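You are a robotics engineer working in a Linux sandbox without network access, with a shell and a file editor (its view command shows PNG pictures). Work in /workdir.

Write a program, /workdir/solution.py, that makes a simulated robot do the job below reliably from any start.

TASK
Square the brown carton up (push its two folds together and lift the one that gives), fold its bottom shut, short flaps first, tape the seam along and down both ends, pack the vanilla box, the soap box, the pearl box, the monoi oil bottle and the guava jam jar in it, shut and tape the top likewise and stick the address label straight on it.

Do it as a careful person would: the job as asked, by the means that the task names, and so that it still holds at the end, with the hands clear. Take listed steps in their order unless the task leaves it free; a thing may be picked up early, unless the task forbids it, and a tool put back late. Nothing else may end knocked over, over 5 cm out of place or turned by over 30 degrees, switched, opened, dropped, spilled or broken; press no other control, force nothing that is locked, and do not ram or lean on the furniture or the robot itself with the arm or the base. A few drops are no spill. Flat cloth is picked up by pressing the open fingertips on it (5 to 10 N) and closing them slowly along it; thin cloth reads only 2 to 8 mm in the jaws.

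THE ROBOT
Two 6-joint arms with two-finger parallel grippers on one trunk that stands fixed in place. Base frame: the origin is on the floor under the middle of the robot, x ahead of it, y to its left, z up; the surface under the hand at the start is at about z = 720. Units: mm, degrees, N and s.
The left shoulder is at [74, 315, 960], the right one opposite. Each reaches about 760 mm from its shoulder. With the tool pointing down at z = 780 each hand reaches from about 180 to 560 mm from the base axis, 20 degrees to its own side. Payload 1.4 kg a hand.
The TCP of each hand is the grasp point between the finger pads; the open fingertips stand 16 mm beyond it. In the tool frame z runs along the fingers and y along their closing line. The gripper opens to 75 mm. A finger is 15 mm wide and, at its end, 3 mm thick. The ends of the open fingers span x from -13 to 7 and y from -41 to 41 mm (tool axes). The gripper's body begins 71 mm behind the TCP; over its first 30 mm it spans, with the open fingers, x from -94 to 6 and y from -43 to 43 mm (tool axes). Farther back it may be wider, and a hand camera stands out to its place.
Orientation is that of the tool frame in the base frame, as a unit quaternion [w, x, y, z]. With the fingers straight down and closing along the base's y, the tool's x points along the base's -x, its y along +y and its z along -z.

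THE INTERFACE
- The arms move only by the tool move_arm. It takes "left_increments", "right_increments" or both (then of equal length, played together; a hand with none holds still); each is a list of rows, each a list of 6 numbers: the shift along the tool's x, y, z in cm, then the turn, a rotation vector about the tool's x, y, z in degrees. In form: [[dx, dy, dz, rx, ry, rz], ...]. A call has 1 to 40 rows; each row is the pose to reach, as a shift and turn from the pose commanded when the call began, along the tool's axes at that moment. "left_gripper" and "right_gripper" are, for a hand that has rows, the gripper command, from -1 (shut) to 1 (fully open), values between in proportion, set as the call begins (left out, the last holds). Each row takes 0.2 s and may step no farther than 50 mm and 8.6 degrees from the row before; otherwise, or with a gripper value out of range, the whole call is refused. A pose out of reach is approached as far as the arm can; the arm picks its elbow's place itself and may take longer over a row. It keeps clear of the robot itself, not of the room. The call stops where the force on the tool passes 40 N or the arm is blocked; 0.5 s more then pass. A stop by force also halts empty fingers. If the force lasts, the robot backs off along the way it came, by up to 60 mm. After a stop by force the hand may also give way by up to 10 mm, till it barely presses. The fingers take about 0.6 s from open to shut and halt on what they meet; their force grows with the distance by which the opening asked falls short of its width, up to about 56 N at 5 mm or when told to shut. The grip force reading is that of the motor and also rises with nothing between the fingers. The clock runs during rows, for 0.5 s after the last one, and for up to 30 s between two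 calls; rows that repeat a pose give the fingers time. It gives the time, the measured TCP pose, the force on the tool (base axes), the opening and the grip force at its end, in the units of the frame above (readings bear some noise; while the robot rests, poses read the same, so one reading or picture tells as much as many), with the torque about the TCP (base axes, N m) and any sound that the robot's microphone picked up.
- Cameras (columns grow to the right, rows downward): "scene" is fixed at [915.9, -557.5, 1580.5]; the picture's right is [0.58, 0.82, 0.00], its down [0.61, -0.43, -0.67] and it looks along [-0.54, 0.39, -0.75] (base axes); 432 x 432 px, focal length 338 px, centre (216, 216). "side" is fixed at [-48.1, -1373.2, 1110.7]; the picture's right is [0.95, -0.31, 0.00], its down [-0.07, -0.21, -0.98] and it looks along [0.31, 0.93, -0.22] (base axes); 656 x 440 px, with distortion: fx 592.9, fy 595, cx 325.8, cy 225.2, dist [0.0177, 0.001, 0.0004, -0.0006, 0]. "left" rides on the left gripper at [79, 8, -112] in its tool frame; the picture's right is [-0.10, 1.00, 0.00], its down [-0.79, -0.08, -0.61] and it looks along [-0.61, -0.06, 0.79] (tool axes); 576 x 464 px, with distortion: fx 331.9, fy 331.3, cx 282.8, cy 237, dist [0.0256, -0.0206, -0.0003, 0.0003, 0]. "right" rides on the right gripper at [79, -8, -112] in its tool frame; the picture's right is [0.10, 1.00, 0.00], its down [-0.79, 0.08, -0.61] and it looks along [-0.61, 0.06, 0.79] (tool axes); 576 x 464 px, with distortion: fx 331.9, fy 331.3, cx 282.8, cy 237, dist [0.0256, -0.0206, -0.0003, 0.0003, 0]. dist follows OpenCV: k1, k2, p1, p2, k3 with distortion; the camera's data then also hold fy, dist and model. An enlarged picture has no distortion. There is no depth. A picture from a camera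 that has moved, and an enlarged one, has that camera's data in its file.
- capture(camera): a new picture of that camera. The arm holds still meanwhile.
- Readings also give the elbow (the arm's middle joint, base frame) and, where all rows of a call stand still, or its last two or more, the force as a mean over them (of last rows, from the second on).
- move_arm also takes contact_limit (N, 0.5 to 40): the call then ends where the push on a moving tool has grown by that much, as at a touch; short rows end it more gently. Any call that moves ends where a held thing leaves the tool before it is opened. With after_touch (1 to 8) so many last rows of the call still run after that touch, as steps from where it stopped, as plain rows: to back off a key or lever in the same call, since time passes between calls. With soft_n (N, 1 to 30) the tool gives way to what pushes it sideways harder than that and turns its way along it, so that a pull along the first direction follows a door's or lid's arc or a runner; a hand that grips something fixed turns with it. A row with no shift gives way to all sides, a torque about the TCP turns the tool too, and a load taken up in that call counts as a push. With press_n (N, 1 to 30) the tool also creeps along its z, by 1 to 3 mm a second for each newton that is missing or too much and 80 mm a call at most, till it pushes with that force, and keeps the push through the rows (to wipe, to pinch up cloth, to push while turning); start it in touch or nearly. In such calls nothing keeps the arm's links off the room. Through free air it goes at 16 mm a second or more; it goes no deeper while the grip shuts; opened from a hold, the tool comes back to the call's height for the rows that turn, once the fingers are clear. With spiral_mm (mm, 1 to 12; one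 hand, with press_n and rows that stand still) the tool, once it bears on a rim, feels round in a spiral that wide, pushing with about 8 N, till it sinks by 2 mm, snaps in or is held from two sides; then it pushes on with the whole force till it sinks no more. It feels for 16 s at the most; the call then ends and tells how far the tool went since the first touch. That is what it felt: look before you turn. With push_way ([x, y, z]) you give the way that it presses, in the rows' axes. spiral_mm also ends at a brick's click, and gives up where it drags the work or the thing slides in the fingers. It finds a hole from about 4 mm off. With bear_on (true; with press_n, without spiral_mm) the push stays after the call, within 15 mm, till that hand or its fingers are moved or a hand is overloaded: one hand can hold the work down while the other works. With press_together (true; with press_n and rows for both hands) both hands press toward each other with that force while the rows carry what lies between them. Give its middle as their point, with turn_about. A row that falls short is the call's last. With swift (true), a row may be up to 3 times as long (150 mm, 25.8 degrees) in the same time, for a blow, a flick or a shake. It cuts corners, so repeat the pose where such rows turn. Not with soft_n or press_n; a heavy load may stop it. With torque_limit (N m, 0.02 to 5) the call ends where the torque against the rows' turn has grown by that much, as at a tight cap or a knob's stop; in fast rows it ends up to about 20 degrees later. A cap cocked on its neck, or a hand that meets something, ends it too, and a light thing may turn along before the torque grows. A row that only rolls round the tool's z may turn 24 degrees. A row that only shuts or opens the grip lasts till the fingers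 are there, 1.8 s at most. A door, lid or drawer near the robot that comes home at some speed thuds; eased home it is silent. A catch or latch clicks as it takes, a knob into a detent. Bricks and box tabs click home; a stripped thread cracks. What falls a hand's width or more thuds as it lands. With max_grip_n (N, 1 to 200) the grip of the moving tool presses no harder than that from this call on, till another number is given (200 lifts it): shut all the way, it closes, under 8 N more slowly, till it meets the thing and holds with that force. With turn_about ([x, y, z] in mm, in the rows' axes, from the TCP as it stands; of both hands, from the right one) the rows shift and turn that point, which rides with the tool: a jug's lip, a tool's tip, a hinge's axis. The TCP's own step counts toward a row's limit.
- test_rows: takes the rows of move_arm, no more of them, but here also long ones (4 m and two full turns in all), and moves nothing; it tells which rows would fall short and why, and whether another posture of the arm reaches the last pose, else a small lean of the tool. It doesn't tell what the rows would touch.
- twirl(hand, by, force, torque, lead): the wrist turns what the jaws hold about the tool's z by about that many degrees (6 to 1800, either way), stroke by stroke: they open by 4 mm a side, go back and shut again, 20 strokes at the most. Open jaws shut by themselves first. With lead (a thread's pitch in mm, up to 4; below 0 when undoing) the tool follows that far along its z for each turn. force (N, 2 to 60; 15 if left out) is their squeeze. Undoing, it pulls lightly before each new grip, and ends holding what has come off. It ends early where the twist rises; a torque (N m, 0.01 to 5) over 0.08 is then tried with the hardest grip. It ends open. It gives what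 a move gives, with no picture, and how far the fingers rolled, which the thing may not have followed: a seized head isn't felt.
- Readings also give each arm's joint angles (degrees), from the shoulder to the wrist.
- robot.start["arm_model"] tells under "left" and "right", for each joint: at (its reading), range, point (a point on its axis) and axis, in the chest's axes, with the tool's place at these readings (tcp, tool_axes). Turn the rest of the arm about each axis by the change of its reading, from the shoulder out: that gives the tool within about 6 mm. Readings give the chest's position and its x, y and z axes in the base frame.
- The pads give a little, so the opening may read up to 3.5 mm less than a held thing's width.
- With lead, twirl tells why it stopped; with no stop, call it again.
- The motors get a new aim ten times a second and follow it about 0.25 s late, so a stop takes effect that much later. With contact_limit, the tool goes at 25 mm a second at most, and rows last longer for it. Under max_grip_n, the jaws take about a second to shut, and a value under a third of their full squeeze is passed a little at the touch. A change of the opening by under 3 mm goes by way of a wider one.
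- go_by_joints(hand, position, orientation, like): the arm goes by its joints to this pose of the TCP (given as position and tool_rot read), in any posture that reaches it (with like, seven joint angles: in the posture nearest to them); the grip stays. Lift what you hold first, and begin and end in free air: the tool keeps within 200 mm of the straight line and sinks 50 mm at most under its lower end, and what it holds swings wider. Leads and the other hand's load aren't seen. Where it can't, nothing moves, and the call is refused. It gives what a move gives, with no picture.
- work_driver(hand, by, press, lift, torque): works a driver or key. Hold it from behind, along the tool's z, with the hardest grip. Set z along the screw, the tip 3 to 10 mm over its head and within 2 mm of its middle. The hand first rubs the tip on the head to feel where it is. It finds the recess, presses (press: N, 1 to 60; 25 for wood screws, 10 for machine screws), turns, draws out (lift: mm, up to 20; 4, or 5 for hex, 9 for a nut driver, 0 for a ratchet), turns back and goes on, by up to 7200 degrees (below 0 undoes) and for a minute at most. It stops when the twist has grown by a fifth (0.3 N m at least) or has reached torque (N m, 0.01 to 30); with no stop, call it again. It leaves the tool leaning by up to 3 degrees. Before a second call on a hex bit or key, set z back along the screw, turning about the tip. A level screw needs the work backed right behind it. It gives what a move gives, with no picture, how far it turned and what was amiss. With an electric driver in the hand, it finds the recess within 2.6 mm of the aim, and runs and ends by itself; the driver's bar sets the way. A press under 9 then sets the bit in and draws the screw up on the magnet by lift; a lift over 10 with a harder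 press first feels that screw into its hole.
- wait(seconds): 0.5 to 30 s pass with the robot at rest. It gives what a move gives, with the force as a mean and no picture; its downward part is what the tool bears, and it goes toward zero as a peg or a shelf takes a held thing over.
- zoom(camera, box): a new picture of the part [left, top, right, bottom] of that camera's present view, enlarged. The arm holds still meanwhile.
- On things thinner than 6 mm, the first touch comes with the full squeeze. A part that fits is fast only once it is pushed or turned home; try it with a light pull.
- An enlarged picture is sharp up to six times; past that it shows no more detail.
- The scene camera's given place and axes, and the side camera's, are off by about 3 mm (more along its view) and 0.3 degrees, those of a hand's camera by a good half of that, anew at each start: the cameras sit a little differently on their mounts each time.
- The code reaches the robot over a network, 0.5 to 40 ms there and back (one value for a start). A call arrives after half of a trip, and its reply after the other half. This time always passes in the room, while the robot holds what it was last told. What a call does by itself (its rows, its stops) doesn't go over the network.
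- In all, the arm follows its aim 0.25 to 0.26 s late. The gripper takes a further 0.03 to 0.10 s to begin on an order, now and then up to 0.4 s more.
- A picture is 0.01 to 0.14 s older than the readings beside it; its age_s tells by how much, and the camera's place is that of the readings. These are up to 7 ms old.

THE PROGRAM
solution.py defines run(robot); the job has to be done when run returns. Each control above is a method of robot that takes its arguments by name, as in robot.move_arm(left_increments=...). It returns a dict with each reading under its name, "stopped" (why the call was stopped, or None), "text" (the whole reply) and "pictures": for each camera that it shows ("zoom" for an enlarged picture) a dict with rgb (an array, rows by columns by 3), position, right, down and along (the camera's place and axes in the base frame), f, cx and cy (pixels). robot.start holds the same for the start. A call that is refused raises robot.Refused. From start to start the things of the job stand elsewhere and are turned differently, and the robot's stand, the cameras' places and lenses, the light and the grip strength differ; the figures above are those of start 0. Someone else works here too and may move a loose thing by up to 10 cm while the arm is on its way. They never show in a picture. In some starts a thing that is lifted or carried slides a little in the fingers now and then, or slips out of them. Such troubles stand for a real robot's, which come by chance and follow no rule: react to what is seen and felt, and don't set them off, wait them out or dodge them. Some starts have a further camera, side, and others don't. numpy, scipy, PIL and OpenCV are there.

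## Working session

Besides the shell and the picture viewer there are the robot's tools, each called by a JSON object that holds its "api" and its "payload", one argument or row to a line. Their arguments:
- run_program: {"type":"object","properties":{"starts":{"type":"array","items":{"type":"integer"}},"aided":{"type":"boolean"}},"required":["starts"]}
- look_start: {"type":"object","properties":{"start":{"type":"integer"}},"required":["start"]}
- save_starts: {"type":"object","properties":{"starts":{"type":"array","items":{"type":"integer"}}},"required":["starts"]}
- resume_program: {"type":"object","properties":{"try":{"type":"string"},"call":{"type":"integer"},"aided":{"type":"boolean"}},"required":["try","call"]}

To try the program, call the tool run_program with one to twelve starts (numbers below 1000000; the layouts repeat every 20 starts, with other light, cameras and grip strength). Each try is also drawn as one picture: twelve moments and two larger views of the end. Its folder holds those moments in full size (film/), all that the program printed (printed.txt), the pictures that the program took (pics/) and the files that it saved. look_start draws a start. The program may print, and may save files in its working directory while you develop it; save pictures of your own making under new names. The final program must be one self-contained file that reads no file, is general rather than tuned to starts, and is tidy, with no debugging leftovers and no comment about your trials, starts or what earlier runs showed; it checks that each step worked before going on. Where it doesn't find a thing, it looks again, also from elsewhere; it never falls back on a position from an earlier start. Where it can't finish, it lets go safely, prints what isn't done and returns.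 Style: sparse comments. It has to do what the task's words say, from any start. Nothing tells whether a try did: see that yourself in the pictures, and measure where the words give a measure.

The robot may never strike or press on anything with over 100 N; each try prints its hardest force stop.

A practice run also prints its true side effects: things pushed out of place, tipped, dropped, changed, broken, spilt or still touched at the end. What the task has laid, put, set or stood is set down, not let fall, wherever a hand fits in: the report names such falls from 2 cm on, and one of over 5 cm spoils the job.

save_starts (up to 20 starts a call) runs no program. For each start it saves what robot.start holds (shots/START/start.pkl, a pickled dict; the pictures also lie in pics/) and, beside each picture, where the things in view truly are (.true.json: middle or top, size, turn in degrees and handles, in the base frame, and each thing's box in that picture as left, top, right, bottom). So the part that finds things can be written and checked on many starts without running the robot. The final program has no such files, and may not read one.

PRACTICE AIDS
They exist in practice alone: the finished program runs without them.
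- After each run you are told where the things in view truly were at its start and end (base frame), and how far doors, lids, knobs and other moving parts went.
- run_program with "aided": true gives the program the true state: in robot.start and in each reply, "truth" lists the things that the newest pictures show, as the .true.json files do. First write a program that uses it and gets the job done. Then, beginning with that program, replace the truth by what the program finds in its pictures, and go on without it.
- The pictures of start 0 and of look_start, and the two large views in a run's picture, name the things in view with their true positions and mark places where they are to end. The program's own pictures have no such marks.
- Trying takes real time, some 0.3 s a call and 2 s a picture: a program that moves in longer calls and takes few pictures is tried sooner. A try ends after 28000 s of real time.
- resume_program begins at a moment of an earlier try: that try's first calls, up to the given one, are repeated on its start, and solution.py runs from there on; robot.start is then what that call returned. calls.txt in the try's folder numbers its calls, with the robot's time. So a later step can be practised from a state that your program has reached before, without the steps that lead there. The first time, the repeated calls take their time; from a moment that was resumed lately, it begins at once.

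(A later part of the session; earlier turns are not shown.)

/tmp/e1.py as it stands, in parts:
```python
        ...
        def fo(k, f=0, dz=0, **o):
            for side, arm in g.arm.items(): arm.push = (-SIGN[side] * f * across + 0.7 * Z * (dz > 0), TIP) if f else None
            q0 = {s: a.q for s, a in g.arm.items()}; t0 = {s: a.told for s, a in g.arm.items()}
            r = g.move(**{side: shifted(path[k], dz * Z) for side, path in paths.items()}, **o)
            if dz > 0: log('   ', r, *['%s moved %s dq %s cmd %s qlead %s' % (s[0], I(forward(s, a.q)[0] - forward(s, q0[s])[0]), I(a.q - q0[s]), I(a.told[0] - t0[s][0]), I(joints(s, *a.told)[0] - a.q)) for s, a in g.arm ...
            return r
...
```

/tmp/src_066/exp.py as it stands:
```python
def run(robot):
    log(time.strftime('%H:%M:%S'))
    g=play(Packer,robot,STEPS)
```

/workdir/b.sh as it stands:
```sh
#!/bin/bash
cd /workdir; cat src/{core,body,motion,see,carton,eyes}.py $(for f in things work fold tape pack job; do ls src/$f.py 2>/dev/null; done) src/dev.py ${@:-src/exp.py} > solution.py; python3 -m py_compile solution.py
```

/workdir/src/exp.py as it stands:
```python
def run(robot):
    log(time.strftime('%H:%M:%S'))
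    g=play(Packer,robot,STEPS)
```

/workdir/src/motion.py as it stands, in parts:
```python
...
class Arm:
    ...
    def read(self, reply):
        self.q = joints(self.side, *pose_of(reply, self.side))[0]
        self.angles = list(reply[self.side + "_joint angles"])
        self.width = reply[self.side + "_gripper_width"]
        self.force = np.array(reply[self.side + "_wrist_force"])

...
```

```bash
cd /workdir; cat src/see.py src/eyes.py
```

```text
# Seeing

def band(x, low, high, soft):
    return np.clip(np.minimum(x - low, high - x) / soft + 0.5, 0, 1)


COLOURS = {  # hue, saturation, value
    "table": ((95, 195), (0.11, 0.7), (0.1, 0.85)),
    "card": ((19, 49), (0.25, 0.8), (0.1, 0.93)),
    "tape": ((12, 36), (0.58, 2), (0.15, 2)),
    "orange": ((10, 38), (0.38, 2), (0.1, 2)),
    "blue": ((203, 238), (0.42, 2), (0.16, 2)),
    "pink": ((290, 372), (0.1, 0.65), (0.3, 2)),
    "yellow": ((38, 68), (0.35, 2), (0.3, 2)),
    "gold": ((26, 66), (0.3, 2), (0.15, 2)),
    "warm": ((340, 430), (0.4, 2), (0.08, 2)),
    "red": ((345, 378), (0.55, 2), (0.14, 2)),
    "white": ((-99, 999), (-1, 0.24), (0.6, 2)),
    "dark": ((-99, 999), (-1, 2), (-1, 0.2)),
}


class View:
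    """A picture without distortion, with its camera's place and a mask of what the robot hides."""

    def __init__(self, picture, name):
        self.name = name
        self.rgb = np.ascontiguousarray(picture["rgb"][..., :3])
        self.f = vec(picture["f"], picture.get("fy", picture["f"]))
        self.c = vec(picture["cx"], picture["cy"]) - 0.5
        if picture.get("dist") is not None:
            K = np.array([[self.f[0], 0, self.c[0]], [0, self.f[1], self.c[1]], [0, 0, 1]])
            self.rgb = cv2.undistort(self.rgb, K, np.array(picture["dist"], float))
        self.p = np.array(picture["position"], float)
        self.R = Rotation.from_matrix(np.column_stack([picture[k] for k in ("right", "down", "along")])).as_matrix()
        self.size = vec(*self.rgb.shape[1::-1])
        self.clear = np.zeros(self.rgb.shape[:2], np.uint8)
        self.clear[4:-4, 4:-4] = 1
        self.maps = {}

    def project(self, points, pose=None):
        p, R = pose or (self.p, self.R)
        d = (points - p) @ R
        return d[..., :2] / np.maximum(d[..., 2:], 1) * self.f + self.c

    def ray(self, uv):
        return unit(np.concatenate([(uv - self.c) / self.f, np.ones_like(uv[..., :1])], -1) @ self.R.T)

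    def on_level(self, uv, z):
        ray = self.ray(np.asarray(uv, float))
        return self.p + ray * (z - self.p[2]) / np.minimum(ray[..., 2:], -0.02)

    def scale(self, point):
        """Pixels to the millimetre."""
        return self.f[0] / max((point - self.p) @ self.R[:, 2], 1)

    def outline(self, points):
        return cv2.convexHull(np.int32(np.clip(self.project(points), -3000, 3000)))

    def hide(self, points, rim=0):
        if ((points - self.p) @ self.R[:, 2]).max() > 5:
            cv2.fillConvexPoly(self.clear, self.outline(points), 0)
            if rim:
                cv2.polylines(self.clear, [self.outline(points)], True, 0, 2 * rim)

    def hide_balls(self, balls):
        depth = (balls[:, :3] - self.p) @ self.R[:, 2]
        for uv, r, d in zip(self.project(balls[:, :3]), balls[:, 3] + 9, depth):
            if d > r and abs(uv).max() < 3000:
                cv2.circle(self.clear, (int(uv[0]), int(uv[1])), int(1.1 * self.f[0] * r / d), 0, -1)

    def colour(self, name):
        return colour(cv2.GaussianBlur(self.rgb, (0, 0), 0.8), name)

    def soft(self, name, blur):
        """A blurred map of a colour, and beside it the mask."""
        if (name, blur) not in self.maps:
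            self.maps[name, blur] = np.dstack([cv2.GaussianBlur(self.colour(name), (0, 0), blur), np.float32(self.clear)])
        return self.maps[name, blur]

    def at(self, image, points):
        uv = np.rint(self.project(points)).astype(int)
        return image[np.clip(uv[..., 1], 0, len(image) - 1), np.clip(uv[..., 0], 0, image.shape[1] - 1)]


def colour(rgb, name):
    if name == "other":
        return 1 - colour(rgb, "table")
    h, s, v = np.moveaxis(cv2.cvtColor(np.float32(rgb) / 255, cv2.COLOR_RGB2HSV), -1, 0)
    hue, saturation, value = COLOURS[name]
    h = np.where(h + 360 < hue[1] + 10, h + 360, h) if 360 < hue[1] < 500 else h
    return band(h, *hue, 8) * band(s, *saturation, 0.08) * band(v, *value, 0.06)


def climb(score, centre, span, step, rounds=4):
    """The best place on a grid, then on finer grids about it. score takes rows of parameters."""
    centre, step = np.array(centre, float), np.array(step, float)
    counts = np.ceil(np.divide(span, step))
    for _ in range(rounds):
        grid = centre + np.array(list(itertools.product(*(np.arange(-n, n + 1) for n in counts)))) * step
        values = np.concatenate([score(grid[k:k + 2000]) for k in range(0, len(grid), 2000)])
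        centre = grid[values > values.max() - 0.002].mean(0) if counts.max() <= 2 else grid[values.argmax()]
        counts, step = np.minimum(counts, 2), step / 2
    return centre, values.max()


def stood(points, places):
    """Points of a thing, for rows of x, y and turn."""
    return np.einsum("nij,mj->nmi", rz(places[:, 2]), points) + (places * [1, 1, 0])[:, None]


def cast(blocks, origin, rays):
    """Distance along each ray to the first block, and the normal there."""
    centre, R, half = (np.array(part) for part in zip(*blocks))
    o = np.einsum("bi,bij->bj", origin - centre, R)
    d = np.einsum("ni,bij->nbj", rays, R) + 1e-9
    near, far = (-np.sign(d) * half - o) / d, (np.sign(d) * half - o) / d
    t = np.where((near.max(-1) < far.min(-1)) & (near.max(-1) > 0), near.max(-1), 1e5)
    rows, first = np.arange(len(rays)), t.argmin(1)
    face = near[rows, first].argmax(-1)
    return t[rows, first], R[first, :, face] * -np.sign(d[rows, first, face])[:, None]


class Edges:
    """Points on the edges of some blocks that a view shows, and where the picture has them."""

    def __init__(self, view, blocks, only=None, spacing=11):
        self.view = view
        index, local, along, outward = [], [], [], []
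        for n, (centre, R, half) in enumerate(blocks):
            eye = (view.p - centre) @ R
            for k, si, sj in itertools.product(range(3), (-1, 1), (-1, 1)) if only is None or n in only else ():
                i, j = (k + 1) % 3, (k + 2) % 3
                if half[k] > 10 and (si * eye[i] > half[i]) != (sj * eye[j] > half[j]):
                    points = np.zeros((int(2 * half[k] / spacing), 3))
                    points[:, i], points[:, j], points[:, k] = si * half[i], sj * half[j], np.linspace(6 - half[k], half[k] - 6, len(points))
                    local.append(points)
                    index += [n] * len(points)
                    along += [R[:, k]] * len(points)
                    outward += [si * R[:, i] + sj * R[:, j]] * len(points)
        self.index, self.local, along = np.array(index), np.vstack(local), np.array(along)
        points = self.points(blocks)
        distance = np.linalg.norm(points - view.p, axis=1)
        out = unit(np.cross(along, points - view.p))
        out *= np.sign((out * outward).sum(1))[:, None]
        rays = [unit(points + k * out - view.p) for k in (-5, 0.4, 5)]
        (t0, n0), (t1, _), (t2, n2) = (cast(blocks, view.p, r) for r in rays)
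        outer = (t2 > 1e4) & (t1 > 1e4)
        crease = (t0 < 1e4) & (t2 < 1e4) & (((n0 * n2).sum(1) < 0.8) | (abs(((rays[2] * t2[:, None] - rays[0] * t0[:, None]) * n0).sum(1)) > 7))
        uv = view.project(points)
        tangent = view.project(points + along) - uv
        normal = unit(np.column_stack([-tangent[:, 1], tangent[:, 0]]))
        normal *= np.sign(((view.project(points + out) - uv) * normal).sum(1))[:, None]
        keep = (t1 > distance - 4) & (outer | crease) & (view.at(view.clear, points) > 0) & ((points - view.p) @ view.R[:, 2] > 40)
        self.index, self.local, self.uv, self.normal, self.outer = (a[keep] for a in (self.index, self.local, uv, normal, outer))
        self.step = np.linalg.norm(tangent[keep], axis=1)

    def points(self, blocks):
        centre, R = stack([block[:2] for block in blocks])
        return centre[self.index] + np.einsum("nij,nj->ni", R[self.index], self.local)

    def match(self, reach):
        """Looks along each normal for the step from cardboard to something else, or between two faces."""
        self.weight = self.found = self.offset = np.zeros(len(self.uv))
        if not len(self.uv):
            return self
        s = np.arange(-int(reach) - 5, int(reach) + 6, dtype=float)
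        line = self.uv[:, None] + s[:, None] * self.normal[:, None]
        beside = (self.normal[:, ::-1] * [1, -1] * self.step[:, None])[:, None]
        rgb = np.mean([cv2.remap(self.view.rgb, np.float32(line + k * beside), None, cv2.INTER_LINEAR) for k in (-4, -2, 0, 2, 4)], 0)
        clear = cv2.remap(self.view.clear, np.float32(line), None, cv2.INTER_NEAREST)
        slope = np.linalg.norm(gaussian_filter1d(rgb, 0.9, axis=1, order=1), axis=2)[:, 4:-4]
        contrast = slope / (gaussian_filter1d(rgb.max(2), 2, axis=1)[:, 4:-4] + 25)
        card = colour(rgb, "card")
        inside, outside = (card[:, :-8] + card[:, 2:-6]) / 2, (card[:, 8:] + card[:, 6:-2]) / 2
        kind = np.where(self.outer[:, None], inside * (1 - 0.85 * outside), 0.5 * np.maximum(inside, outside) * (reach < 8))
        peak = (slope >= np.roll(slope, 1, 1)) & (slope > np.roll(slope, -1, 1))
        strength = (contrast ** 2 / (contrast ** 2 + 0.04 ** 2) * kind * peak * clear[:, :-8] * clear[:, 8:])[:, 1:-1]
        rows, k = np.arange(len(strength)), (strength * np.exp(-(s[5:-5] / reach) ** 2)).argmax(1)
        a, b, c = (slope[rows, k + i] for i in range(3))
        self.offset = s[k + 5] + np.clip(0.5 * (a - c) / (a - 2 * b + c - 1e-9), -0.5, 0.5)
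        self.weight = strength[rows, k]
        self.found = (self.uv * self.normal).sum(1) + self.offset
        return self

    def miss(self, blocks, pose=None):
        return (self.view.project(self.points(blocks), pose) * self.normal).sum(1) - self.found

    def hits(self, within):
        return (self.weight > 0.15) & (abs(self.offset) < within)


def solve(miss, weight, x, origin, spread, soft, rounds=3):
    """Robust least squares with a prior; gives the parameters and their information matrix."""
    x = np.array(x, float)
    for _ in range(rounds):
        r = miss(x)
        J = np.column_stack([(miss(x + 0.02 * e) - r) / 0.02 for e in np.eye(len(x))])
        w = weight / (soft ** 2 + r ** 2)
        H = J.T @ (w[:, None] * J)
        x -= np.linalg.solve(H + np.diag(spread ** -2.0), J.T @ (w * r) + (x - origin) / spread ** 2)
    return x, H


def nudged(pose, by):
    return pose[0] + by[:3], from_rotvec(by[3:]) @ pose[1]


def difference(a, b):
    return np.r_[a[0] - b[0], rotvec(a[1] @ b[1].T)]


# Cameras and calibration

HAND_SHAPES = (np.array([(7, 0, 16), (-13, 0, 16), (7, 3, 16), (-13, 3, 16), (7, 10, -20), (7, 0, -62), (7, 28, -62), (-60, 0, -35),
                         (-60, 14, -35), (-100, 0, -55), (-100, 28, -62)], float), corners((vec(-44, 0, -80), np.eye(3), vec(54, 46, 20))))
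CAL_SPREAD = vec(0.5, 0.5, 0.5, 2.2, 0.9, 1.4, 12, 12, 12, 0.5, 0.7, 1.7, 1.7, 1.7, 0.2, 0.2, 0.2)


def camera_pose(side, q, lag, mount, cal):
    p, R = true_pose(side, q, lag, cal)
    return p + R @ (mount[0] + cal[11:14]), R @ from_rotvec(cal[14:]) @ mount[1]


class Looker(Mover):
    def __init__(self, robot):
        super().__init__(robot)
        self.scene = View(robot.start["pictures"]["scene"], "scene")
        self.scene_error = np.zeros(6)
        self.mount = {}
        for side in SIGN:
            view, (p, R) = View(robot.start["pictures"][side], side), pose_of(robot.start, side)
            self.mount[side] = R.T @ (view.p - p), R.T @ view.R
            self.homes[side] = home_pose(side, max((0, 17, 35, 55), key=lambda swing: self.in_sight(side, swing) - swing / 1000))

    def in_sight(self, side, swing):
        """How much of the room in which the carton stands the scene camera sees past a resting arm."""
        view = View(self.robot.start["pictures"]["scene"], "scene")
        view.hide_balls(self.arm[side].balls(home_pose(side, swing), 75))
        return view.at(view.clear, np.mgrid[230:561:33, -220:161:38, 730:921:38].reshape(3, -1).T).mean()

    def masked(self, view):
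        for side, arm in self.arm.items():
            if side == view.name:
                p, R = arm.pose
                for shape in (HAND_SHAPES[0] + arm.width / 2 * Y, (HAND_SHAPES[0] + arm.width / 2 * Y) * [1, -1, 1], HAND_SHAPES[1]):
                    view.hide(p + shape @ R.T, 9)
                view.hide_balls(placed(arm.held, p, R))
            else:
                view.hide_balls(arm.balls())
        return view

    def zoom(self, point, radius):
        """An enlarged picture of the scene camera, about that point."""
        whole = self.scene
        half = np.clip(radius * whole.scale(point), whole.size[1] / 12, whole.size[1] / 2) * whole.size / whole.size[1]
        middle = np.clip(whole.project(point), half, whole.size - half)
        box = [int(round(v)) for v in (*(middle - half), *(middle + half))]
        view = View(self.robot.zoom(camera="scene", box=box)["pictures"]["zoom"], "scene")
        view.p, view.R = nudged((view.p, view.R), self.scene_error)
        return self.masked(view)

    def shoot(self, side):
        arm = self.arm[side]
        view = View(self.robot.capture(camera=side)["pictures"][side], side)
        view.state = arm.q, arm.lag, self.mount[side]
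        view.p, view.R = camera_pose(side, *view.state, arm.cal)
        return self.masked(view)

    def facing(self, side, point, R, distance):
        """The pose with these axes from which the hand's camera has the point just above the fingers."""
        offset, axes = self.mount[side]
        return point - R @ (offset + distance * unit(axes @ vec(0, -0.3, 1))), R

    def lookout(self, side, point, distance, turn=0, pitch=5):
        way = heading(point - base(side)) + turn

        def pose(extra, lean, far):
            return self.facing(side, point, down(way + extra, pitch + lean), distance + far)

        def score(*option):
            return self.room({side: [pose(*option)]}, 75, (), True)

        return pose(*self.choose(score, (0, -20, 20, -40, 40, -65, 65), (0, -12, 12, 25, -25), (0, -40, 50, 100, 160), enough=45,
                                 cost=lambda extra, lean, far: 0.1 * abs(extra) + 0.2 * abs(lean) + 0.05 * abs(far))[0])

    def look(self, side, point, distance=300, turn=0, pitch=5):
        self.arrive({side: self.lookout(side, point, distance, turn, pitch)}, 75)
        return self.shoot(side)


def locate_camera(view, carton):
    """Puts the camera where the carton's edges say; gives the information on its pose, or None."""
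    blocks, pose, x = carton.blocks(), (view.p, view.R), np.zeros(6)
    hand = view.name in SIGN
    for reach in (60, 40, 24, 14, 8, 4, 3, 3) if hand else (12, 6, 4, 3, 3):
        edges = Edges(view, blocks, spacing=8).match(reach)
        if len(edges.uv) < 40:
            return None
        x, H = solve(lambda x: edges.miss(blocks, nudged(pose, x)), edges.weight, x, np.zeros(6),
                     vec(9, 9, 9, 3, 3, 3) / (1 if hand else 3), max(reach / 3, 1.0))
        view.p, view.R = nudged(pose, x)
    return H if edges.hits(1.5)[edges.outer].mean() > 0.5 else None


def calibrate(sightings, carton):
    """Fits both arms, the scene camera and the carton's place to where each picture of it was truly taken from."""
    noise = np.diag(vec(0.9, 0.9, 0.9, 0.17, 0.17, 0.17) ** 2)
    whiten = [np.linalg.cholesky(np.linalg.inv(np.linalg.inv(H + 1e-6 * np.eye(6)) + noise * (view.name in SIGN))).T
              for view, _, H in sightings]
    spread = np.r_[CAL_SPREAD, CAL_SPREAD, 3.5, 3.5, 3.5, 0.3, 0.3, 0.3, 30, 30, 5]
    rest = {side: joints(side, vec(350, 270 * s, 800), down())[0] for side, s in SIGN.items()}

    def miss(x):
        cal, turn, out = {"left": x[:17], "right": x[17:34]}, rz(x[42]), []
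        for (view, given, _), W in zip(sightings, whiten):
            model = camera_pose(view.name, *view.state, cal[view.name]) if view.name in SIGN else nudged(given, x[34:40])
            seen = carton.centre + vec(*x[40:42], 0) + turn @ (view.p - carton.centre), turn @ view.R
            out.append(W @ difference(model, seen))
        return np.concatenate(out + [(true_pose(side, q, 0, cal[side])[0] - forward(side, q)[0]) / 2 for side, q in rest.items()])

    x = np.zeros(43)
    for soft in (30, 8, 3):
        x, _ = solve(miss, np.full(len(miss(x)), soft ** 2), x, np.zeros(43), spread, soft, 2)
    return {"left": x[:17], "right": x[17:34]}, x[34:40], carton.moved(carton.place + x[40:])
```

```bash
cd /workdir; cat src/carton.py src/things.py; cat /tmp/e1.py; cat tools/s.sh
```

```text
# The carton

LENGTH, WIDTH, HEIGHT, FLAP, CARD = 240.0, 170.0, 111.0, 85.5, 3.5
HALF_A, HALF_B, LID = 121.7, 87.0, 57.5
LYING = np.array([[0, 0, 1], [1, 0, 0], [0, 1, 0]], float)


class Carton:
    """Its place (x, y, turn), the way it stands, the angle of its walls and those of its flaps.

    Lying, the place is that of the wall on the table. Standing, the turn is that of the seam. The walls are
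    numbered right, far, left, near; flaps[0] are at the upper (or far) end, flaps[1] at the other.
    """

    def __init__(self, place, stance="lying", walls=2.0):
        self.place, self.stance, self.walls = np.array(place, float), stance, walls
        self.flaps = np.zeros((2, 4))

    @property
    def yaw(self):
        return self.place[2]

    @property
    def centre(self):
        return vec(*self.place[:2], TABLE + {"lying": WIDTH / 2 + CARD, "legs": HEIGHT / 2 + FLAP, "upright": LID}[self.stance])

    @property
    def shutting(self):
        """Whether both long flaps are far enough down to hide the short ones."""
        return self.flaps[0, ::2].min() > 42

    def at(self, a=0.0, b=0.0, c=0.0):
        return self.centre + rz(self.yaw) @ vec(a, b, c)

    def floor(self, a, b, height):
        return self.at(a, b, TABLE + height - self.centre[2])

    def top(self, a, b, height):
        return self.at(a, b, LID + height)

    def outward(self, k):
        return rz(self.yaw + 90 * (k - 1)) @ X

    def on_flap(self, k, angle, reach, along=0.0):
        """A point in an upper flap folded by this angle, so far from its crease, and its outer normal."""
        out, t = self.outward(k), np.radians(angle)
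        half, high = (HALF_A, HEIGHT / 2 - CARD) if k % 2 else (HALF_B, HEIGHT / 2)
        point = self.centre + half * out + high * Z + reach * (np.cos(t) * Z - np.sin(t) * out) + along * np.cross(Z, out)
        return point, np.cos(t) * out + np.sin(t) * Z

    def facing(self, yaw):
        """The same standing carton, with its seam reckoned the way nearer to yaw."""
        half_turns = round((yaw - self.yaw) / 180)
        return self.moved(self.place + 180 * half_turns * Z, flaps=np.roll(self.flaps, 2 * half_turns, 1))

    def moved(self, place=None, **changes):
        twin = Carton(self.place if place is None else place, self.stance, self.walls)
        twin.flaps = self.flaps.copy()
        twin.__dict__.update(changes)
        return twin

    def blocks(self):
        """The four walls, then the flaps of each end."""
        slant = rz(180 - self.walls) @ X * WIDTH
        corner = vec(-LENGTH / 2, -WIDTH / 2, 0) if self.stance == "lying" else -(LENGTH * X + slant) / 2
        ring = corner + np.array([0 * X, LENGTH * X, LENGTH * X + slant, slant])
        walls, flaps = [], ([], [])
        for k in range(4):
            edge = ring[(k + 1) % 4] - ring[k]
            R = rz(heading(edge))
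            middle, half, high = ring[k] + edge / 2 - R[:, 1] * CARD / 2, np.linalg.norm(edge) / 2, HEIGHT / 2 - CARD * (k % 2)
            walls.append((middle, R, vec(half, CARD / 2, high)))
            for end, up in enumerate((1, -1)):
                Rf = R @ rx(-up * self.flaps[end, k])
                flaps[end].append((middle + up * (high * Z + Rf[:, 2] * FLAP / 2), Rf, vec(half - CARD, CARD / 2, FLAP / 2)))
        R = rz(self.yaw) @ (LYING if self.stance == "lying" else np.eye(3))
        return [(self.centre + R @ c, R @ Rb, half) for c, Rb, half in walls + flaps[0] + flaps[1]]

    def bulk(self, body=False):
        """One block round all of it, or round all but its upper flaps."""
        blocks = self.blocks()
        points = np.vstack([corners(block) for block in (blocks[:4] + blocks[8:] if body else blocks)]) @ rz(self.yaw)
        return rz(self.yaw) @ (points.min(0) + points.max(0)) / 2, rz(self.yaw), np.ptp(points, axis=0) / 2


def rough_carton(views, carton, span):
    """The place at which the carton's panels best cover what has its colour, and its outline lies on the rim of that."""
    home = carton.moved((0, 0, 0))
    grid = np.array(list(itertools.product((-1, -0.35, 0.35, 1), (0,), (-1, 1))))
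    points = np.vstack([c + (grid * (half - 5)) @ R.T for c, R, half in home.blocks()])
    hull = corners(home.bulk(carton.stance != "lying"))
    maps = [cv2.GaussianBlur((1.4 * v.colour("card") - 0.4 - 0.6 * v.colour("table")) * v.clear, (0, 0), 1.5) for v in views]
    reach = max(2, round(9 * views[0].scale(carton.centre)))

    def score(places):
        moved = stood(points, places)
        away = ((places - carton.place) / np.multiply(span, 2)) ** 2
        rim = contrast(views[0], "card", stood(hull, places), reach)[0]
        return np.mean([v.at(m, moved).mean(1) for v, m in zip(views, maps)], 0) + 1.5 * rim - 0.1 * away.sum(1)

    return carton.moved(climb(score, carton.place, span, (12, 12, 6), 3)[0])


def support(views, carton, only=None, within=3.0):
    """How many edge points of these panels the pictures bear out, less those that they don't."""
    blocks, total = carton.blocks(), 0
    for view in views:
        pixels = np.clip(within * view.scale(carton.centre), 1.5, 7)
        edges = Edges(view, blocks, only, 16).match(pixels + 0.9)
        total += ((edges.weight * np.exp(-(edges.offset / pixels) ** 2) - np.where(edges.outer, 0.4, 0.15)) * np.where(edges.outer, 1, 1.6)).sum()
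    return total


def scan_angles(views, carton):
    """Tries all angles of the walls of a lying carton, or of each upper flap of a standing one."""
    if carton.stance == "lying":
        return max((carton.moved(walls=angle) for angle in np.arange(2.0, 120, 4)), key=lambda c: support(views, c, within=6))
    for k in (0, 2) if carton.shutting else (0, 2, 1, 3):
        tries = [carton.moved() for _ in range(22 + 5 * (k % 2))]
        for n, twin in enumerate(tries):
            twin.flaps[0, k] = 5 * n - 15
        carton = max([carton] + tries, key=lambda c: support(views, c, range(4, 8), 5) + (c is carton))
    return carton


def fit_carton(views, carton, loose, reaches=(16, 9, 5, 3)):
    """Fits its place and its angles to the edges; loose is how far the walls, the upper and the lower flaps may be off.

    Also gives the share of its outline that was found, and how uncertain its place is.
    """
    x = origin = np.r_[carton.place, carton.walls, carton.flaps[0], np.full(4, 90 * (carton.stance == "upright"))]
    spread = np.r_[20, 20, 8, loose[0], np.repeat(loose[1:], 4)]
    spread[5:8:2] = 1 if carton.shutting else spread[5]
    only = range(8) if carton.stance == "upright" else None

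    def shape(x):
        return carton.moved(x[:3], walls=x[3], flaps=x[4:].reshape(2, 4))

    for reach in reaches:
        blocks = shape(x).blocks()
        edges = [Edges(v, blocks, only).match(max(2.5, reach * v.scale(carton.centre))) for v in views]
        unit_mm = [1 / max(v.scale(carton.centre), 0.6) for v in views]

        def miss(x):
            blocks = shape(x).blocks()
            return np.concatenate([e.miss(blocks) * mm for e, mm in zip(edges, unit_mm)])

        x, H = solve(miss, np.concatenate([e.weight for e in edges]), x, origin, spread, max(reach / 3, 1.2), 2)
    blocks = shape(x).blocks()
    edges = [Edges(v, blocks, only).match(5) for v in views]
    hits = np.concatenate([e.hits(max(2, 3.5 * e.view.scale(carton.centre)))[e.outer] for e in edges])
    doubt = np.sqrt(np.diag(np.linalg.inv(H + np.diag(spread ** -2.0)))[:3]) * [1, 1, 2]
    return shape(x), hits.sum() / max(len(hits), 1), doubt.max()


# The loose things

def slab(size, centre):
    return corners((vec(*centre), np.eye(3), vec(*size) / 2))


def drum(radius, low, high, x=0.0, y=0.0):
    ring = rz(np.arange(0, 360, 22.5)) @ X * radius * 1.012 + vec(x, y, 0)
    return np.vstack([ring + z * Z for z in {low, high}])


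class Kind:
    """What a thing looks like, as convex parts of one colour each, and the blocks that it fills; z = 0 is its foot."""

    def __init__(self, parts, solids, period, weight=0.8, middle=(0, 0, 20)):
        self.parts, self.solids, self.period, self.weight, self.middle = parts, solids, period, weight, vec(*middle)
        self.size = vec(*solids[0][0])
        self.filling = np.vstack([block_balls(block, 24) for block in self.blocks(0 * X, 0)])

    def blocks(self, place, level=TABLE):
        return [(vec(*place[:2], level) + rz(place[2]) @ centre, rz(place[2]), vec(*size) / 2) for size, centre in self.solids]

    def balls(self, hold):
        return placed(self.filling, *hold)


def standing(place, level=TABLE):
    return vec(*place[:2], level), rz(place[2])


def packet(shade, size):
    solid = size, (0, 0, size[2] / 2)
    return Kind([(shade, slab((*size[:2], 0), (0, 0, size[2]))), ("other", slab(*solid))], [solid], 90 if size[0] == size[1] else 180)


HANDLE = (133, 22, 32), (-86.5, -17, 29)
ROLL = drum(54, 5, 53, 37.5, 8.5)
TAPE = ("orange", ROLL), ("orange", drum(12, 5, 53, 141.5, -50.5))
KINDS = {
    "vanilla box": packet("white", (130, 36, 26)),
    "soap box": packet("pink", (72, 46, 28)),
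    "pearl box": packet("dark", (52, 52, 35)),
    "monoi oil bottle": Kind([("yellow", drum(13.5, 61, 78)), ("yellow", drum(13.5, 78, 78)), ("other", np.vstack([drum(18, 3, 48), drum(13.5, 78, 78)]))],
                             [((36, 36, 78), (0, 0, 39))], 0),
    "guava jam jar": Kind([("gold", drum(19, 48, 66)), ("warm", np.vstack([drum(23, 4, 38), drum(19, 66, 66)])), ("red", drum(23, 4, 40))],
                          [((46, 46, 66), (0, 0, 33))], 0),
    "label": Kind([("white", slab((98, 76, 0), (-8, 0, 75))), ("blue", slab((16, 76, 0), (49, 0, 75)))],
                  [((140, 116, 74), (26, 0, 37)), ((114, 76, 2), (0, 0, 75))], 360),
    "tape gun": Kind([("blue", drum(37, 53, 53, 37.5, 8.5)), ("blue", slab(*HANDLE)), ("tape", ROLL)],
                     [HANDLE, ((86, 86, 58), (37.5, 8.5, 29)), ((70, 60, 54), (120, -33, 27))], 360, 4.2, (20, 0, 29)),
}
GOODS = list(KINDS)[:5]
COMPASS = (rz(np.arange(7, 360, 15)) @ X)[:, :2]


def contrast(view, shade, points, reach):
    """How well the outline of a convex part has its colour within and not without: the sum and what of it is seen."""
    uv = view.project(points)
    ring = np.take_along_axis(uv, (uv @ COMPASS.T).argmax(1)[..., None], 1)
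    edge = np.roll(ring, -1, 1) - ring
    length = np.linalg.norm(edge, axis=2)
    out = unit(edge[..., ::-1] * [1, -1])[:, :, None] * reach
    line = ring[:, :, None] + edge[:, :, None] * np.linspace(0.1, 0.9, 5)[:, None]
    image = view.soft(shade, 0.5 * reach)
    inner, outer = (cv2.remap(image, np.float32(line + k * out).reshape(len(uv), -1, 2), None, cv2.INTER_LINEAR) for k in (-1, 1))
    seen = inner[..., 1] * outer[..., 1] * np.repeat(length / (5 * length.sum(1, keepdims=True) + 1e-9), 5, 1)
    return ((inner[..., 0] - outer[..., 0]) * seen).sum(1), seen.sum(1)


def likeness(views, parts, stand, reach):
    """For each trial pose, how well all parts show in all views; stand puts a part's points there."""
    total, seen = 0, 0.5
    for shade, points in parts:
        points = stand(points)
        for view in views:
            scale = view.scale(points.reshape(-1, 3).mean(0))
            value, share = contrast(view, shade, points, np.clip(round(2 * reach * scale) / 2, 1.5, 14))
            total, seen = total + value, seen + share
    return total / np.maximum(seen, 0.8 * len(parts))


def find(views, name, around, span, level=TABLE):
    """The best place (x, y, turn) for a thing within span of around, and how well it fits there."""
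    kind = KINDS[name]
    around, span = vec(*around), np.minimum(span, (1e3, 1e3, kind.period / 2))
    shade, points = kind.parts[0]
    middle = points[points[:, 2] > points[:, 2].max() - 1].mean(0) + level * Z
    probes = middle + 0.6 * (points[points[:, 2] > points[:, 2].max() - 1] + level * Z - middle)
    steps = [np.arange(-np.floor(s / d), np.floor(s / d) + 1) * d for s, d in zip(span, (7, 7, 8 if kind.size[0] > 60 else 15))]
    grid = around + np.stack(np.meshgrid(*steps), -1).reshape(-1, 3)
    spots = stood(probes[::max(len(probes) // 4, 1)], grid)
    filled = np.max([v.at(v.soft(shade, 2).prod(-1), spots).mean(1) for v in views], 0)
    grid = grid[np.argsort(-filled)[:min((filled > 0.3).sum(), 4000)]]
    views = [v for v in views if len(grid) and v.at(v.clear, stood(middle[None], grid)).any()]
    if not views:
        return around, 0.0

    def score(reach):
        return lambda places: likeness(views, kind.parts, lambda points: stood(points + level * Z, places), reach)

    place = grid[score(5)(grid).argmax()]
    turn = 3 * (kind.period > 0)
    place = climb(score(3), place, (4, 4, 2 * turn), (2, 2, 3), 1)[0]
    place = climb(score(1.5), place, (2, 2, turn), (1, 1, 1.5), 3)[0]
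    return place, score(2.5)(place[None])[0]


def find_gun(view, pose, hold):
    """How the gun lies between the fingers, in which it may have slid and swung, and how well its tape fits there."""
    def holds(rows):
        return ry(rows[:, 2]) @ hold[0] + rows[:, :1] * X + rows[:, 1:2] * Z, ry(rows[:, 2]) @ hold[1]

    def score(reach):
        def value(rows):
            p, R = holds(rows)
            p, R = pose[0] + p @ pose[1].T, pose[1] @ R
            return (likeness([view], TAPE, lambda points: np.einsum("nij,mj->nmi", R, points) + p[:, None], reach)
                    - ((rows / (70, 70, 70)) ** 2).sum(1))
        return value

    row = climb(score(4), (0, 0, 0), (16, 16, 12), (4, 4, 1.5), 1)[0]
    row, quality = climb(score(2), row, (4, 4, 2), (2, 2, 1), 3)
    return tuple(part[0] for part in holds(row[None])), quality


def table_edge(views):
    """The x of the table's near edge, where its colour begins."""
    points = np.moveaxis(np.mgrid[100:480:3, -600:601:15, TABLE:TABLE + 1], 0, -1)[:, :, 0]
    gain = sum(v.at((v.colour("table") - 0.25) * v.clear, points).sum(1) for v in views)
    return points[np.cumsum(gain[::-1])[::-1].argmax(), 0, 0]


def poster_foot(views, guess):
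    """The place of the line on which the poster stands."""
    line = np.arange(-150, 151, 10.0)[:, None] * Y + TABLE * Z
    whites = [v.colour("white") * v.clear for v in views]
    greens = [v.colour("table") * v.clear for v in views]

    def score(places):
        sheet, before = stood(line + vec(3, 0, 6), places), stood(line - 7 * X, places)
        return sum((v.at(white, sheet) * v.at(green, before)).mean(1) for v, white, green in zip(views, whites, greens))

    place, value = climb(score, guess, (70, 0, 14), (5, 1, 2), 2)
    return place if value > 0.4 else guess - 25 * X


def poster_blocks(foot):
    """The leaning poster, and the shelf and what else stands behind it."""
    R, p = rz(foot[2]) @ ry(24), vec(*foot[:2], TABLE)
    return [(p + R @ vec(40, 0, 170), R, vec(40, 255, 170)), (p + vec(330, 0, 300), np.eye(3), vec(180, 900, 300))]
def lifts(g):
    g.right.unsure = True
    turn = OVER
    for n, (force, up, speed) in enumerate([(6.5, 50, 50), (6.5, 50, 50), (8, 50, 50), (6.5, 50, 100), (6.5, 70, 50), (9, 50, 50)]):
        widths = {}
        def plan():
            grips = g.plan_turn(turn, vec(440, -40, 0))[0]
            widths.update({side: 0 for side in SIGN})
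            return {side: turn.path(side, g.carton.place, vec(440, -40, 0), grip)[0] for side, grip in grips.items()}, grips
        grips = g.approach(plan, widths); log(n, grips, force, up, speed)
        paths = {side: turn.path(side, g.carton.place, vec(440, -40, 0), grip) for side, grip in grips.items()}
        across = rz(g.carton.yaw) @ Y
        def fo(k, f=0, dz=0, **o):
            for side, arm in g.arm.items(): arm.push = (-SIGN[side] * f * across + 0.7 * Z * (dz > 0), TIP) if f else None
            q0 = {s: a.q for s, a in g.arm.items()}; t0 = {s: a.told for s, a in g.arm.items()}
            r = g.move(**{side: shifted(path[k], dz * Z) for side, path in paths.items()}, **o)
            if dz > 0: log('   ', r, *['%s moved %s dq %s cmd %s qlead %s' % (s[0], I(forward(s, a.q)[0] - forward(s, q0[s])[0]), I(a.q - q0[s]), I(a.told[0] - t0[s][0]), I(joints(s, *a.told)[0] - a.q)) for s, a in g.arm.items()])
            return r
        fo(1); g.settle('left', 'right'); fo(2, speed=30); fo(2, force, hold=2)
        if fo(2, force, up, speed=speed): fo(2, force, -3, speed=40, hold=1)
        fo(1, speed=60); fo(0)
def run(robot):
    g = play(Packer, robot, STEPS[:6] + [lifts], ('064_start24', 6))
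#!/bin/bash
# s.sh RUN: one line per start with the checkpoint times, stops and odd sightings
cd /workdir; for d in runs/$1*; do echo "${d#runs/}: $(grep '== ck' $d/log.txt | awk '{printf "%s:%s/%s ",substr($2,3),$4,substr($5,2)}') $(tail -2 $d/log.txt | grep -i 'error\|trouble' | cut -c1-90)"; grep -n '  ! ' $d/log.txt | grep -v "heard: *\(rip\|snap\)" | cut -c1-${2:-170} | head -${3:-4}; grep -n 'SAW.*off \(inf\|[0-9][0-9][0-9]\|[1-9][0-9]\)\b' $d/log.txt | cut -c1-130 | head -${3:-4}; done
```

```bash
cd /workdir; for d in runs/068_start4{1,4,7} runs/064_start2{1,3}; do echo $d; grep 'tape/roll' $d/log.txt | sed -E 's/.*(T\[[^]]*\]) (R\[[^]]*\]).*/\1\2/' | head -20 | tail -9 | tr '\n' ' '; echo; done; grep -n 'blocked' runs/06[3-8]*/log.txt | cut -c1-220
```

```text
runs/068_start41
T[-111,-5,12 b0]R[-113,-9,2] T[-143,1,2 b0]R[-141,0,-7] T[-135,3,-2 b-1]R[-134,1,-12] T[-105,-7,21 b2]R[-102,-9,12] m220 t403 tape/roll l e-5,2,-7 F3,0,14 L92 r e16,0,14 F1,0,0 w21  blue=197,-118,1032,8,87 T[-61,0,14 b1]R[-60,-2,6] T[-162,4,48 b-1]R[-164,-1,39] T[149,4,26 b0]R[151,3,25] T[144,2,-49 b0]R[143,-1,-52] 
runs/068_start44
T[-114,4,13 b0]R[-113,-1,8] T[-145,7,-13 b0]R[-145,1,-15] T[-136,9,-13 b0]R[-136,2,-15] T[-134,4,-14 b1]R[-132,0,-16] T[-136,-1,-55 b1]R[-132,-6,-55] T[-142,2,-52 b1]R[-136,-4,-52] T[-166,6,34 b0]R[-163,-1,34] T[154,5,34 b0]R[151,6,33] T[142,2,-52 b0]R[139,2,-52] 
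runs/068_start47
T[-100,-2,13 b-1]R[-101,-7,4] T[-113,-3,13 b0]R[-113,-7,4] T[-113,-3,13 b0]R[-113,-8,4] T[-146,4,-1 b-2]R[-146,1,-9] T[-137,5,-3 b-2]R[-138,2,-13] T[-135,5,-2 b-2]R[-131,1,-8] T[-135,2,-39 b-1]R[-131,-2,-42] T[-142,1,-43 b-1]R[-138,-2,-48] T[-170,1,43 b-1]R[-170,-2,36] 
runs/064_start21
T[-107,-11,14 b6]R[-111,-3,9] T[-134,-7,-9 b4]R[-139,2,-14] T[-135,-1,-10 b4]R[-133,-1,-13] T[-134,0,-48 b4]R[-133,-2,-50] T[-140,-2,-50 b6]R[-137,-2,-50] T[-169,0,36 b6]R[-167,-1,35] T[156,-10,26 b5]R[152,-1,26] T[144,-7,-46 b5]R[138,2,-46] T[143,-7,-41 b5]R[129,4,-43] 
runs/064_start23

runs/063_start24/log.txt:298:  ! 555.6 ['stopped in row 5 (left hand): the arm was blocked (hand on something outside); the commanded pose is now the measured one']
runs/063_start24/log.txt:300:  ! 558.1 ['stopped in row 7 (left hand): the arm was blocked (hand on something outside); the commanded pose is now the measured one']
runs/063_start24/log.txt:310:  ! 575.3 ['stopped in row 14 (right hand): the arm was blocked (hand on something outside); the commanded pose is now the measured one']
runs/064_start24/log.txt:240:  ! 457.6 ['stopped in row 5 (left hand): the arm was blocked (hand on something outside); the commanded pose is now the measured one']
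runs/064_start24/log.txt:291:  ! 529.5 ['stopped in row 24 (right hand): the arm was blocked (hand on something outside); the commanded pose is now the measured one']
runs/064_start31/log.txt:446:  ! 744.5 ['the left forearm leant on something, up to 20 N', 'stopped in row 1 (left hand): the arm was blocked (forearm on something outside); the commanded pose is now the measured one']
runs/064_start31/log.txt:755:  ! 1282.7 ['stopped in row 1 (right hand): the arm was blocked (hand on something outside); the commanded pose is now the measured one']
runs/068_start41/log.txt:565:  ! 942.5 ['stopped in row 3 (left hand): the arm was blocked (hand on something outside); the commanded pose is now the measured one']
```

```bash
cd /workdir; grep -v SAW runs/070_start24/log.txt | cut -c1-260 | grep -B2 -A1 'blocked\|True' | head -70
```

```text
m245 t454 lifts/fo l e4,-1,5 F0,8,2 r e-1,-1,-2 F0,-7,-1  
m246 t456 lifts/fo l e1,2,-3 F-1,6,-4 r e-1,1,-1 F0,-5,-1  brow=425,-50,902,-176,87
    True l moved -2,3,43 dq 0,-11,-1,13,0,0 cmd 1,0,67 qlead 2,-2,-2,-3,-5,1 r moved 1,2,52 dq 0,-10,-4,14,0,0 cmd 6,0,58 qlead 2,-1,0,1,-5,0
m247 t458 lifts/fo l e3,0,8 F0,7,3 r e2,-1,1 F0,-6,1  brow=427,-52,861,-175,90
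--
m259 t467 lifts/fo l e3,-2,7 F-2,9,1 r e-1,-2,-2 F2,-8,-2  
m260 t469 lifts/fo l e-2,0,-3 F-2,7,-2 r e0,0,-2 F1,-5,-2  brow=425,-57,900,-174,86
    True l moved -4,1,41 dq 0,-11,-1,13,0,0 cmd 1,0,67 qlead 2,-2,-2,-3,-5,1 r moved 1,2,51 dq 0,-9,-4,14,0,0 cmd 6,0,58 qlead 2,-1,0,2,-5,1
m261 t471 lifts/fo l e0,-3,10 F-2,7,2 r e3,-3,1 F1,-7,1  brow=428,-60,861,-173,90
--
m272 t479 lifts/fo l e2,1,6 F-2,4,2 r e-1,-4,-2 F1,-3,-1  brow=430,-64,861,-174,90
m273 t480 lifts/fo l e2,-2,8 F-3,10,2 r e-2,-1,-3 F2,-9,-1  
  ! 482.9 ['stopped in row 5 (left hand): the arm was blocked (hand on something outside); the commanded pose is now the measured one']
m274 t482 lifts/fo l e0,0,0 F1,0,0 r e0,0,0 F0,1,-1  brow=412,-65,861,-169,90
--
m285 t491 lifts/fo l e3,2,3 F0,1,2 r e0,-3,0 F1,-2,-1  brow=415,-68,861,-169,90
m286 t492 lifts/fo l e3,0,5 F-2,8,1 r e-2,-1,0 F0,-7,0  
  ! 494.1 ['stopped in row 3 (left hand): the arm was blocked (hand on something outside); the commanded pose is now the measured one']
m287 t494 lifts/fo l e0,0,0 F0,0,0 r e0,0,0 F0,1,0  brow=401,-67,861,-166,90
--
m298 t507 lifts/fo l e2,2,1 F-1,3,2 r e1,-3,-2 F2,-2,0  
m299 t508 lifts/fo l e2,0,3 F-3,7,2 r e0,-1,-2 F4,-9,-1  
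  ! 511.1 ['stopped in row 7 (left hand): the arm was blocked (hand on something outside); the commanded pose is now the measured one']
m300 t511 lifts/fo l e0,0,0 F0,1,-1 r e0,0,0 F0,0,0  brow=385,-69,861,-160,90
--
m311 t521 lifts/fo l e2,2,1 F-2,4,2 r e-2,-4,-3 F3,-4,1  brow=390,-73,861,-160,90
m312 t523 lifts/fo l e2,-1,3 F-3,11,1 r e-4,-2,-3 F5,-11,-1  
  ! 525.2 ['stopped in row 5 (left hand): the arm was blocked (hand on something outside); the commanded pose is now the measured one']
m313 t525 lifts/fo l e0,0,0 F1,0,0 r e0,0,0 F0,0,-1  brow=375,-76,861,-153,90
```

```bash
cd /workdir; python3 - <<'E'
s=open('/tmp/e1.py').read()
s=s.replace("for n, (force, up, speed) in enumerate([(6.5, 50, 50), (6.5, 50, 50), (8, 50, 50), (6.5, 50, 100), (6.5, 70, 50), (9, 50, 50)]):","for n, (force, up, speed, hold) in enumerate([(8, 50, 50, 1), (8, 70, 100, 1), (8, -50, 50, 0), (8, 50, 25, 0), (8, 50, 50, 0), (8, 50, 50, 1)]):")
s=s.replace("        if fo(2, force, up, speed=speed): fo(2, force, -3, speed=40, hold=1)","        if up < 0: ok = fo(2, force, 10, speed=speed) and fo(2, force, 30, speed=speed) and fo(2, force, 50, speed=speed)\n        else: ok = fo(2, force, up, speed=speed, hold=hold)\n        if ok: fo(2, force, -3, speed=40, hold=1)")
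open('/tmp/e2.py','w').write(s)
E
./b.sh /tmp/e2.py; sed -n 560,567p runs/068_start41/log.txt | cut -c1-200
```

```text
m542 t936 crease_long/fold_long l e-4,-7,-9 F0,0,13 L92 r e-3,2,-1 F3,-5,0  ftf=24 soap=474,-37,741,-166,0
m543 t937 crease_long/fold_long l e-4,-6,-9 F1,0,13 L93 r e-3,0,-1 F2,-5,3  ftf=33
m544 t938 crease_long/fold_long l e-4,-6,-9 F0,0,13 L95 r e-3,1,-2 F2,-6,4  ftf=47
m545 t939 crease_long/fold_long l e-4,-6,-9 F1,0,12 L98 r e-3,1,-2 F1,-4,5  ftf=61
m546 t940 crease_long/fold_long l e-3,-6,-9 F0,-1,14 L100 r e-3,0,-5 F2,-3,5  ftf=78
  ! 942.5 ['stopped in row 3 (left hand): the arm was blocked (hand on something outside); the commanded pose is now the measured one']
m547 t942 crease_long/fold_long l e0,0,0 F0,0,2 r e0,0,0 F0,0,2  btf=86 ftf=89
m548 t945 seal/crease_long l e-4,4,-3 F2,-2,1 r e-2,2,-2 F-2,0,0  btf=53 ftf=46
```

{"api": "resume_program", "payload": {
  "try": "064_start24",
  "call": 234,
  "aided": true
}}

```text
start 24: the program ran to its end; ended at 537 s after 87 calls; force stops 0; side effects: none; picture: runs/071_start24/film.png
truly, at the start (base frame, mm): brown carton middle [505.0, -15.0, 722.0], turned -90.0 degrees; vanilla box middle [598.0, -626.0, 733.0], turned 85.0 degrees; brown carton inside top [455.0, -15.0, 808.0], turned -90.0 degrees; soap box middle [423.0, 372.0, 734.0], turned -88.0 degrees; pearl box middle [570.0, 337.0, 737.0], turned -66.0 degrees; monoi oil bottle middle [371.0, 208.0, 759.0], turned 152.0 degrees; guava jam jar middle [494.0, 256.0, 753.0], turned -117.0 degrees; address label middle [665.0, 245.0, 795.0], turned -90.0 degrees; brown carton back bottom flap middle [406.0, -185.0, 732.0], turned to 0.0 degrees (shut 90.0, open 0.0); brown carton front bottom flap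 middle [406.0, -15.0, 722.0], turned to 0.0 degrees (shut 90.0, open 0.0); brown carton right bottom flap middle [410.0, -220.0, 725.0], turned to -0.0 degrees (shut 90.0, open 0.0); brown carton left bottom flap middle [410.0, 20.0, 729.0], turned to 0.0 degrees (shut 90.0, open 0.0); brown carton back wall middle [505.0, -185.0, 732.0], turned to 178.0 degrees (shut 90.0, open 0.0); brown carton right wall middle [505.0, -220.0, 725.0], turned to 2.0 degrees (shut 90.0, open 0.0); brown carton left wall middle [505.0, 20.0, 729.0], turned to 2.0 degrees (shut 90.0, open 0.0); brown carton back top flap middle [604.0, -185.0, 732.0], turned to 0.0 degrees (shut 90.0, open 0.0)
truly, at the end (base frame, mm): brown carton middle [358.0, -74.0, 861.0], turned -151.0 degrees; vanilla box middle [598.0, -626.0, 733.0], turned 85.0 degrees; brown carton inside top [400.0, -150.0, 911.0], turned -151.0 degrees; soap box middle [423.0, 372.0, 734.0], turned -88.0 degrees; pearl box middle [570.0, 337.0, 737.0], turned -66.0 degrees; monoi oil bottle middle [371.0, 208.0, 759.0], turned 152.0 degrees; guava jam jar middle [494.0, 256.0, 753.0], turned -117.0 degrees; address label middle [665.0, 245.0, 795.0], turned -90.0 degrees; brown carton back wall middle [437.0, -229.0, 861.0], turned to 92.3 degrees (shut 90.0, open 0.0); brown carton back bottom flap middle [416.0, -191.0, 917.0], turned to 89.8 degrees (shut 90.0, open 0.0); brown carton front bottom flap middle [379.0, -112.0, 917.0], turned to 90.2 degrees (shut 90.0, open 0.0); brown carton back top flap middle [437.0, -229.0, 763.0], turned to -0.1 degrees (shut 90.0, open 0.0); brown carton front top flap middle [359.0, -75.0, 763.0], turned to 1.9 degrees (shut 90.0, open 0.0); brown carton right bottom flap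 middle [329.0, -191.0, 913.0], turned to 89.9 degrees (shut 90.0, open 0.0); brown carton right wall middle [291.0, -211.0, 861.0], turned to 87.7 degrees (shut 90.0, open 0.0); brown carton left wall middle [504.0, -92.0, 861.0], turned to 87.7 degrees (shut 90.0, open 0.0)
truly, parts that move: brown carton back bottom flap turns from 90 (shut) to 0 (open) degrees: 0 at the start, 0 to 90.1 on the way, 89.8 at the end; brown carton front bottom flap turns from 90 (shut) to 0 (open) degrees: 0 at the start, 0 to 90.3 on the way, 90.2 at the end; brown carton right bottom flap turns from 90 (shut) to 0 (open) degrees: -0 at the start, -0 to 90.7 on the way, 89.9 at the end; brown carton left bottom flap turns from 90 (shut) to 0 (open) degrees: 0 at the start, 0 to 90.3 on the way, 89.9 at the end; brown carton back wall turns from 90 (shut) to 0 (open) degrees: 178 at the start, 92.2 to 178 on the way, 92.3 at the end; brown carton right wall turns from 90 (shut) to 0 (open) degrees: 2 at the start, 2 to 87.8 on the way, 87.7 at the end; brown carton left wall turns from 90 (shut) to 0 (open) degrees: 2 at the start, 2 to 87.8 on the way, 87.7 at the end; brown carton back top flap turns from 90 (shut) to 0 (open) degrees: 0 at the start, -0.6 to 1.3 on the way, -0.1 at the end
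```

```bash
cd /workdir; grep -v SAW runs/071_start24/log.txt | cut -c1-230 | grep 'blocked\|True\|False\|^[0-9] '
```

```text
0 {'left': (0, 55, (55, 0), (-79, 71)), 'right': (0, 55, (55, 0), (-55, 95))} 8 50 50
  ! 457.3 ['stopped in row 6 (left hand): the arm was blocked (hand on something outside); the commanded pose is now the measured one']
    False l moved -2,8,31 dq 0,-10,-1,14,1,0 cmd 20,40,19 qlead 0,0,0,0,0,0 r moved 5,-4,49 dq 0,-10,-4,13,2,0 cmd 21,-31,41 qlead 0,0,0,0,0,0
1 {'left': (0, 55, (55, 0), (-79, 71)), 'right': (0, 55, (55, 0), (-55, 95))} 8 70 100
  ! 469.1 ['stopped in row 5 (left hand): the arm was blocked (hand on something outside); the commanded pose is now the measured one']
    False l moved -4,8,54 dq 0,-15,-2,20,1,1 cmd 10,34,45 qlead 0,0,0,0,0,0 r moved 2,-3,69 dq 0,-11,-7,19,1,0 cmd 16,-25,64 qlead 0,0,0,0,0,0
2 {'left': (0, 55, (55, 0), (-79, 71)), 'right': (0, 55, (45, -10), (-55, 95))} 8 -50 50
  ! 488.3 ['stopped in row 1 (left hand): the arm was blocked (hand on something outside); the commanded pose is now the measured one']
    False l moved -1,8,-4 dq 0,-2,0,5,1,0 cmd 8,34,-17 qlead 0,0,0,0,0,0 r moved 2,-3,8 dq 0,-1,-1,2,1,0 cmd 16,-24,2 qlead 0,0,0,0,0,0
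3 {'left': (0, 55, (55, 0), (-79, 71)), 'right': (0, 55, (45, -10), (-55, 95))} 8 50 25
  ! 502.2 ['stopped in row 10 (left hand): the arm was blocked (hand on something outside); the commanded pose is now the measured one']
    False l moved -3,8,33 dq 0,-11,-1,15,1,1 cmd 5,34,20 qlead 0,0,0,0,0,0 r moved 4,-1,51 dq 0,-6,-5,10,0,0 cmd 17,-23,45 qlead 0,0,0,0,0,0
4 {'left': (0, 55, (55, 0), (-79, 71)), 'right': (0, 55, (45, -10), (-55, 95))} 8 50 50
  ! 515.8 ['stopped in row 5 (left hand): the arm was blocked (hand on something outside); the commanded pose is now the measured one']
    False l moved -3,8,36 dq 0,-11,-1,15,0,1 cmd 4,35,24 qlead 0,0,0,0,0,0 r moved 2,-2,50 dq 0,-5,-5,10,1,0 cmd 18,-22,42 qlead 0,0,0,0,0,0
5 {'left': (0, 55, (55, 0), (-79, 71)), 'right': (0, 55, (45, -10), (-55, 95))} 8 50 50
    True l moved -3,3,39 dq 0,-10,-1,14,-1,0 cmd 1,1,64 qlead 0,-1,-3,-4,-3,1 r moved -2,4,52 dq 1,-5,-4,10,0,0 cmd 5,0,59 qlead 2,-1,0,6,-3,-1
```

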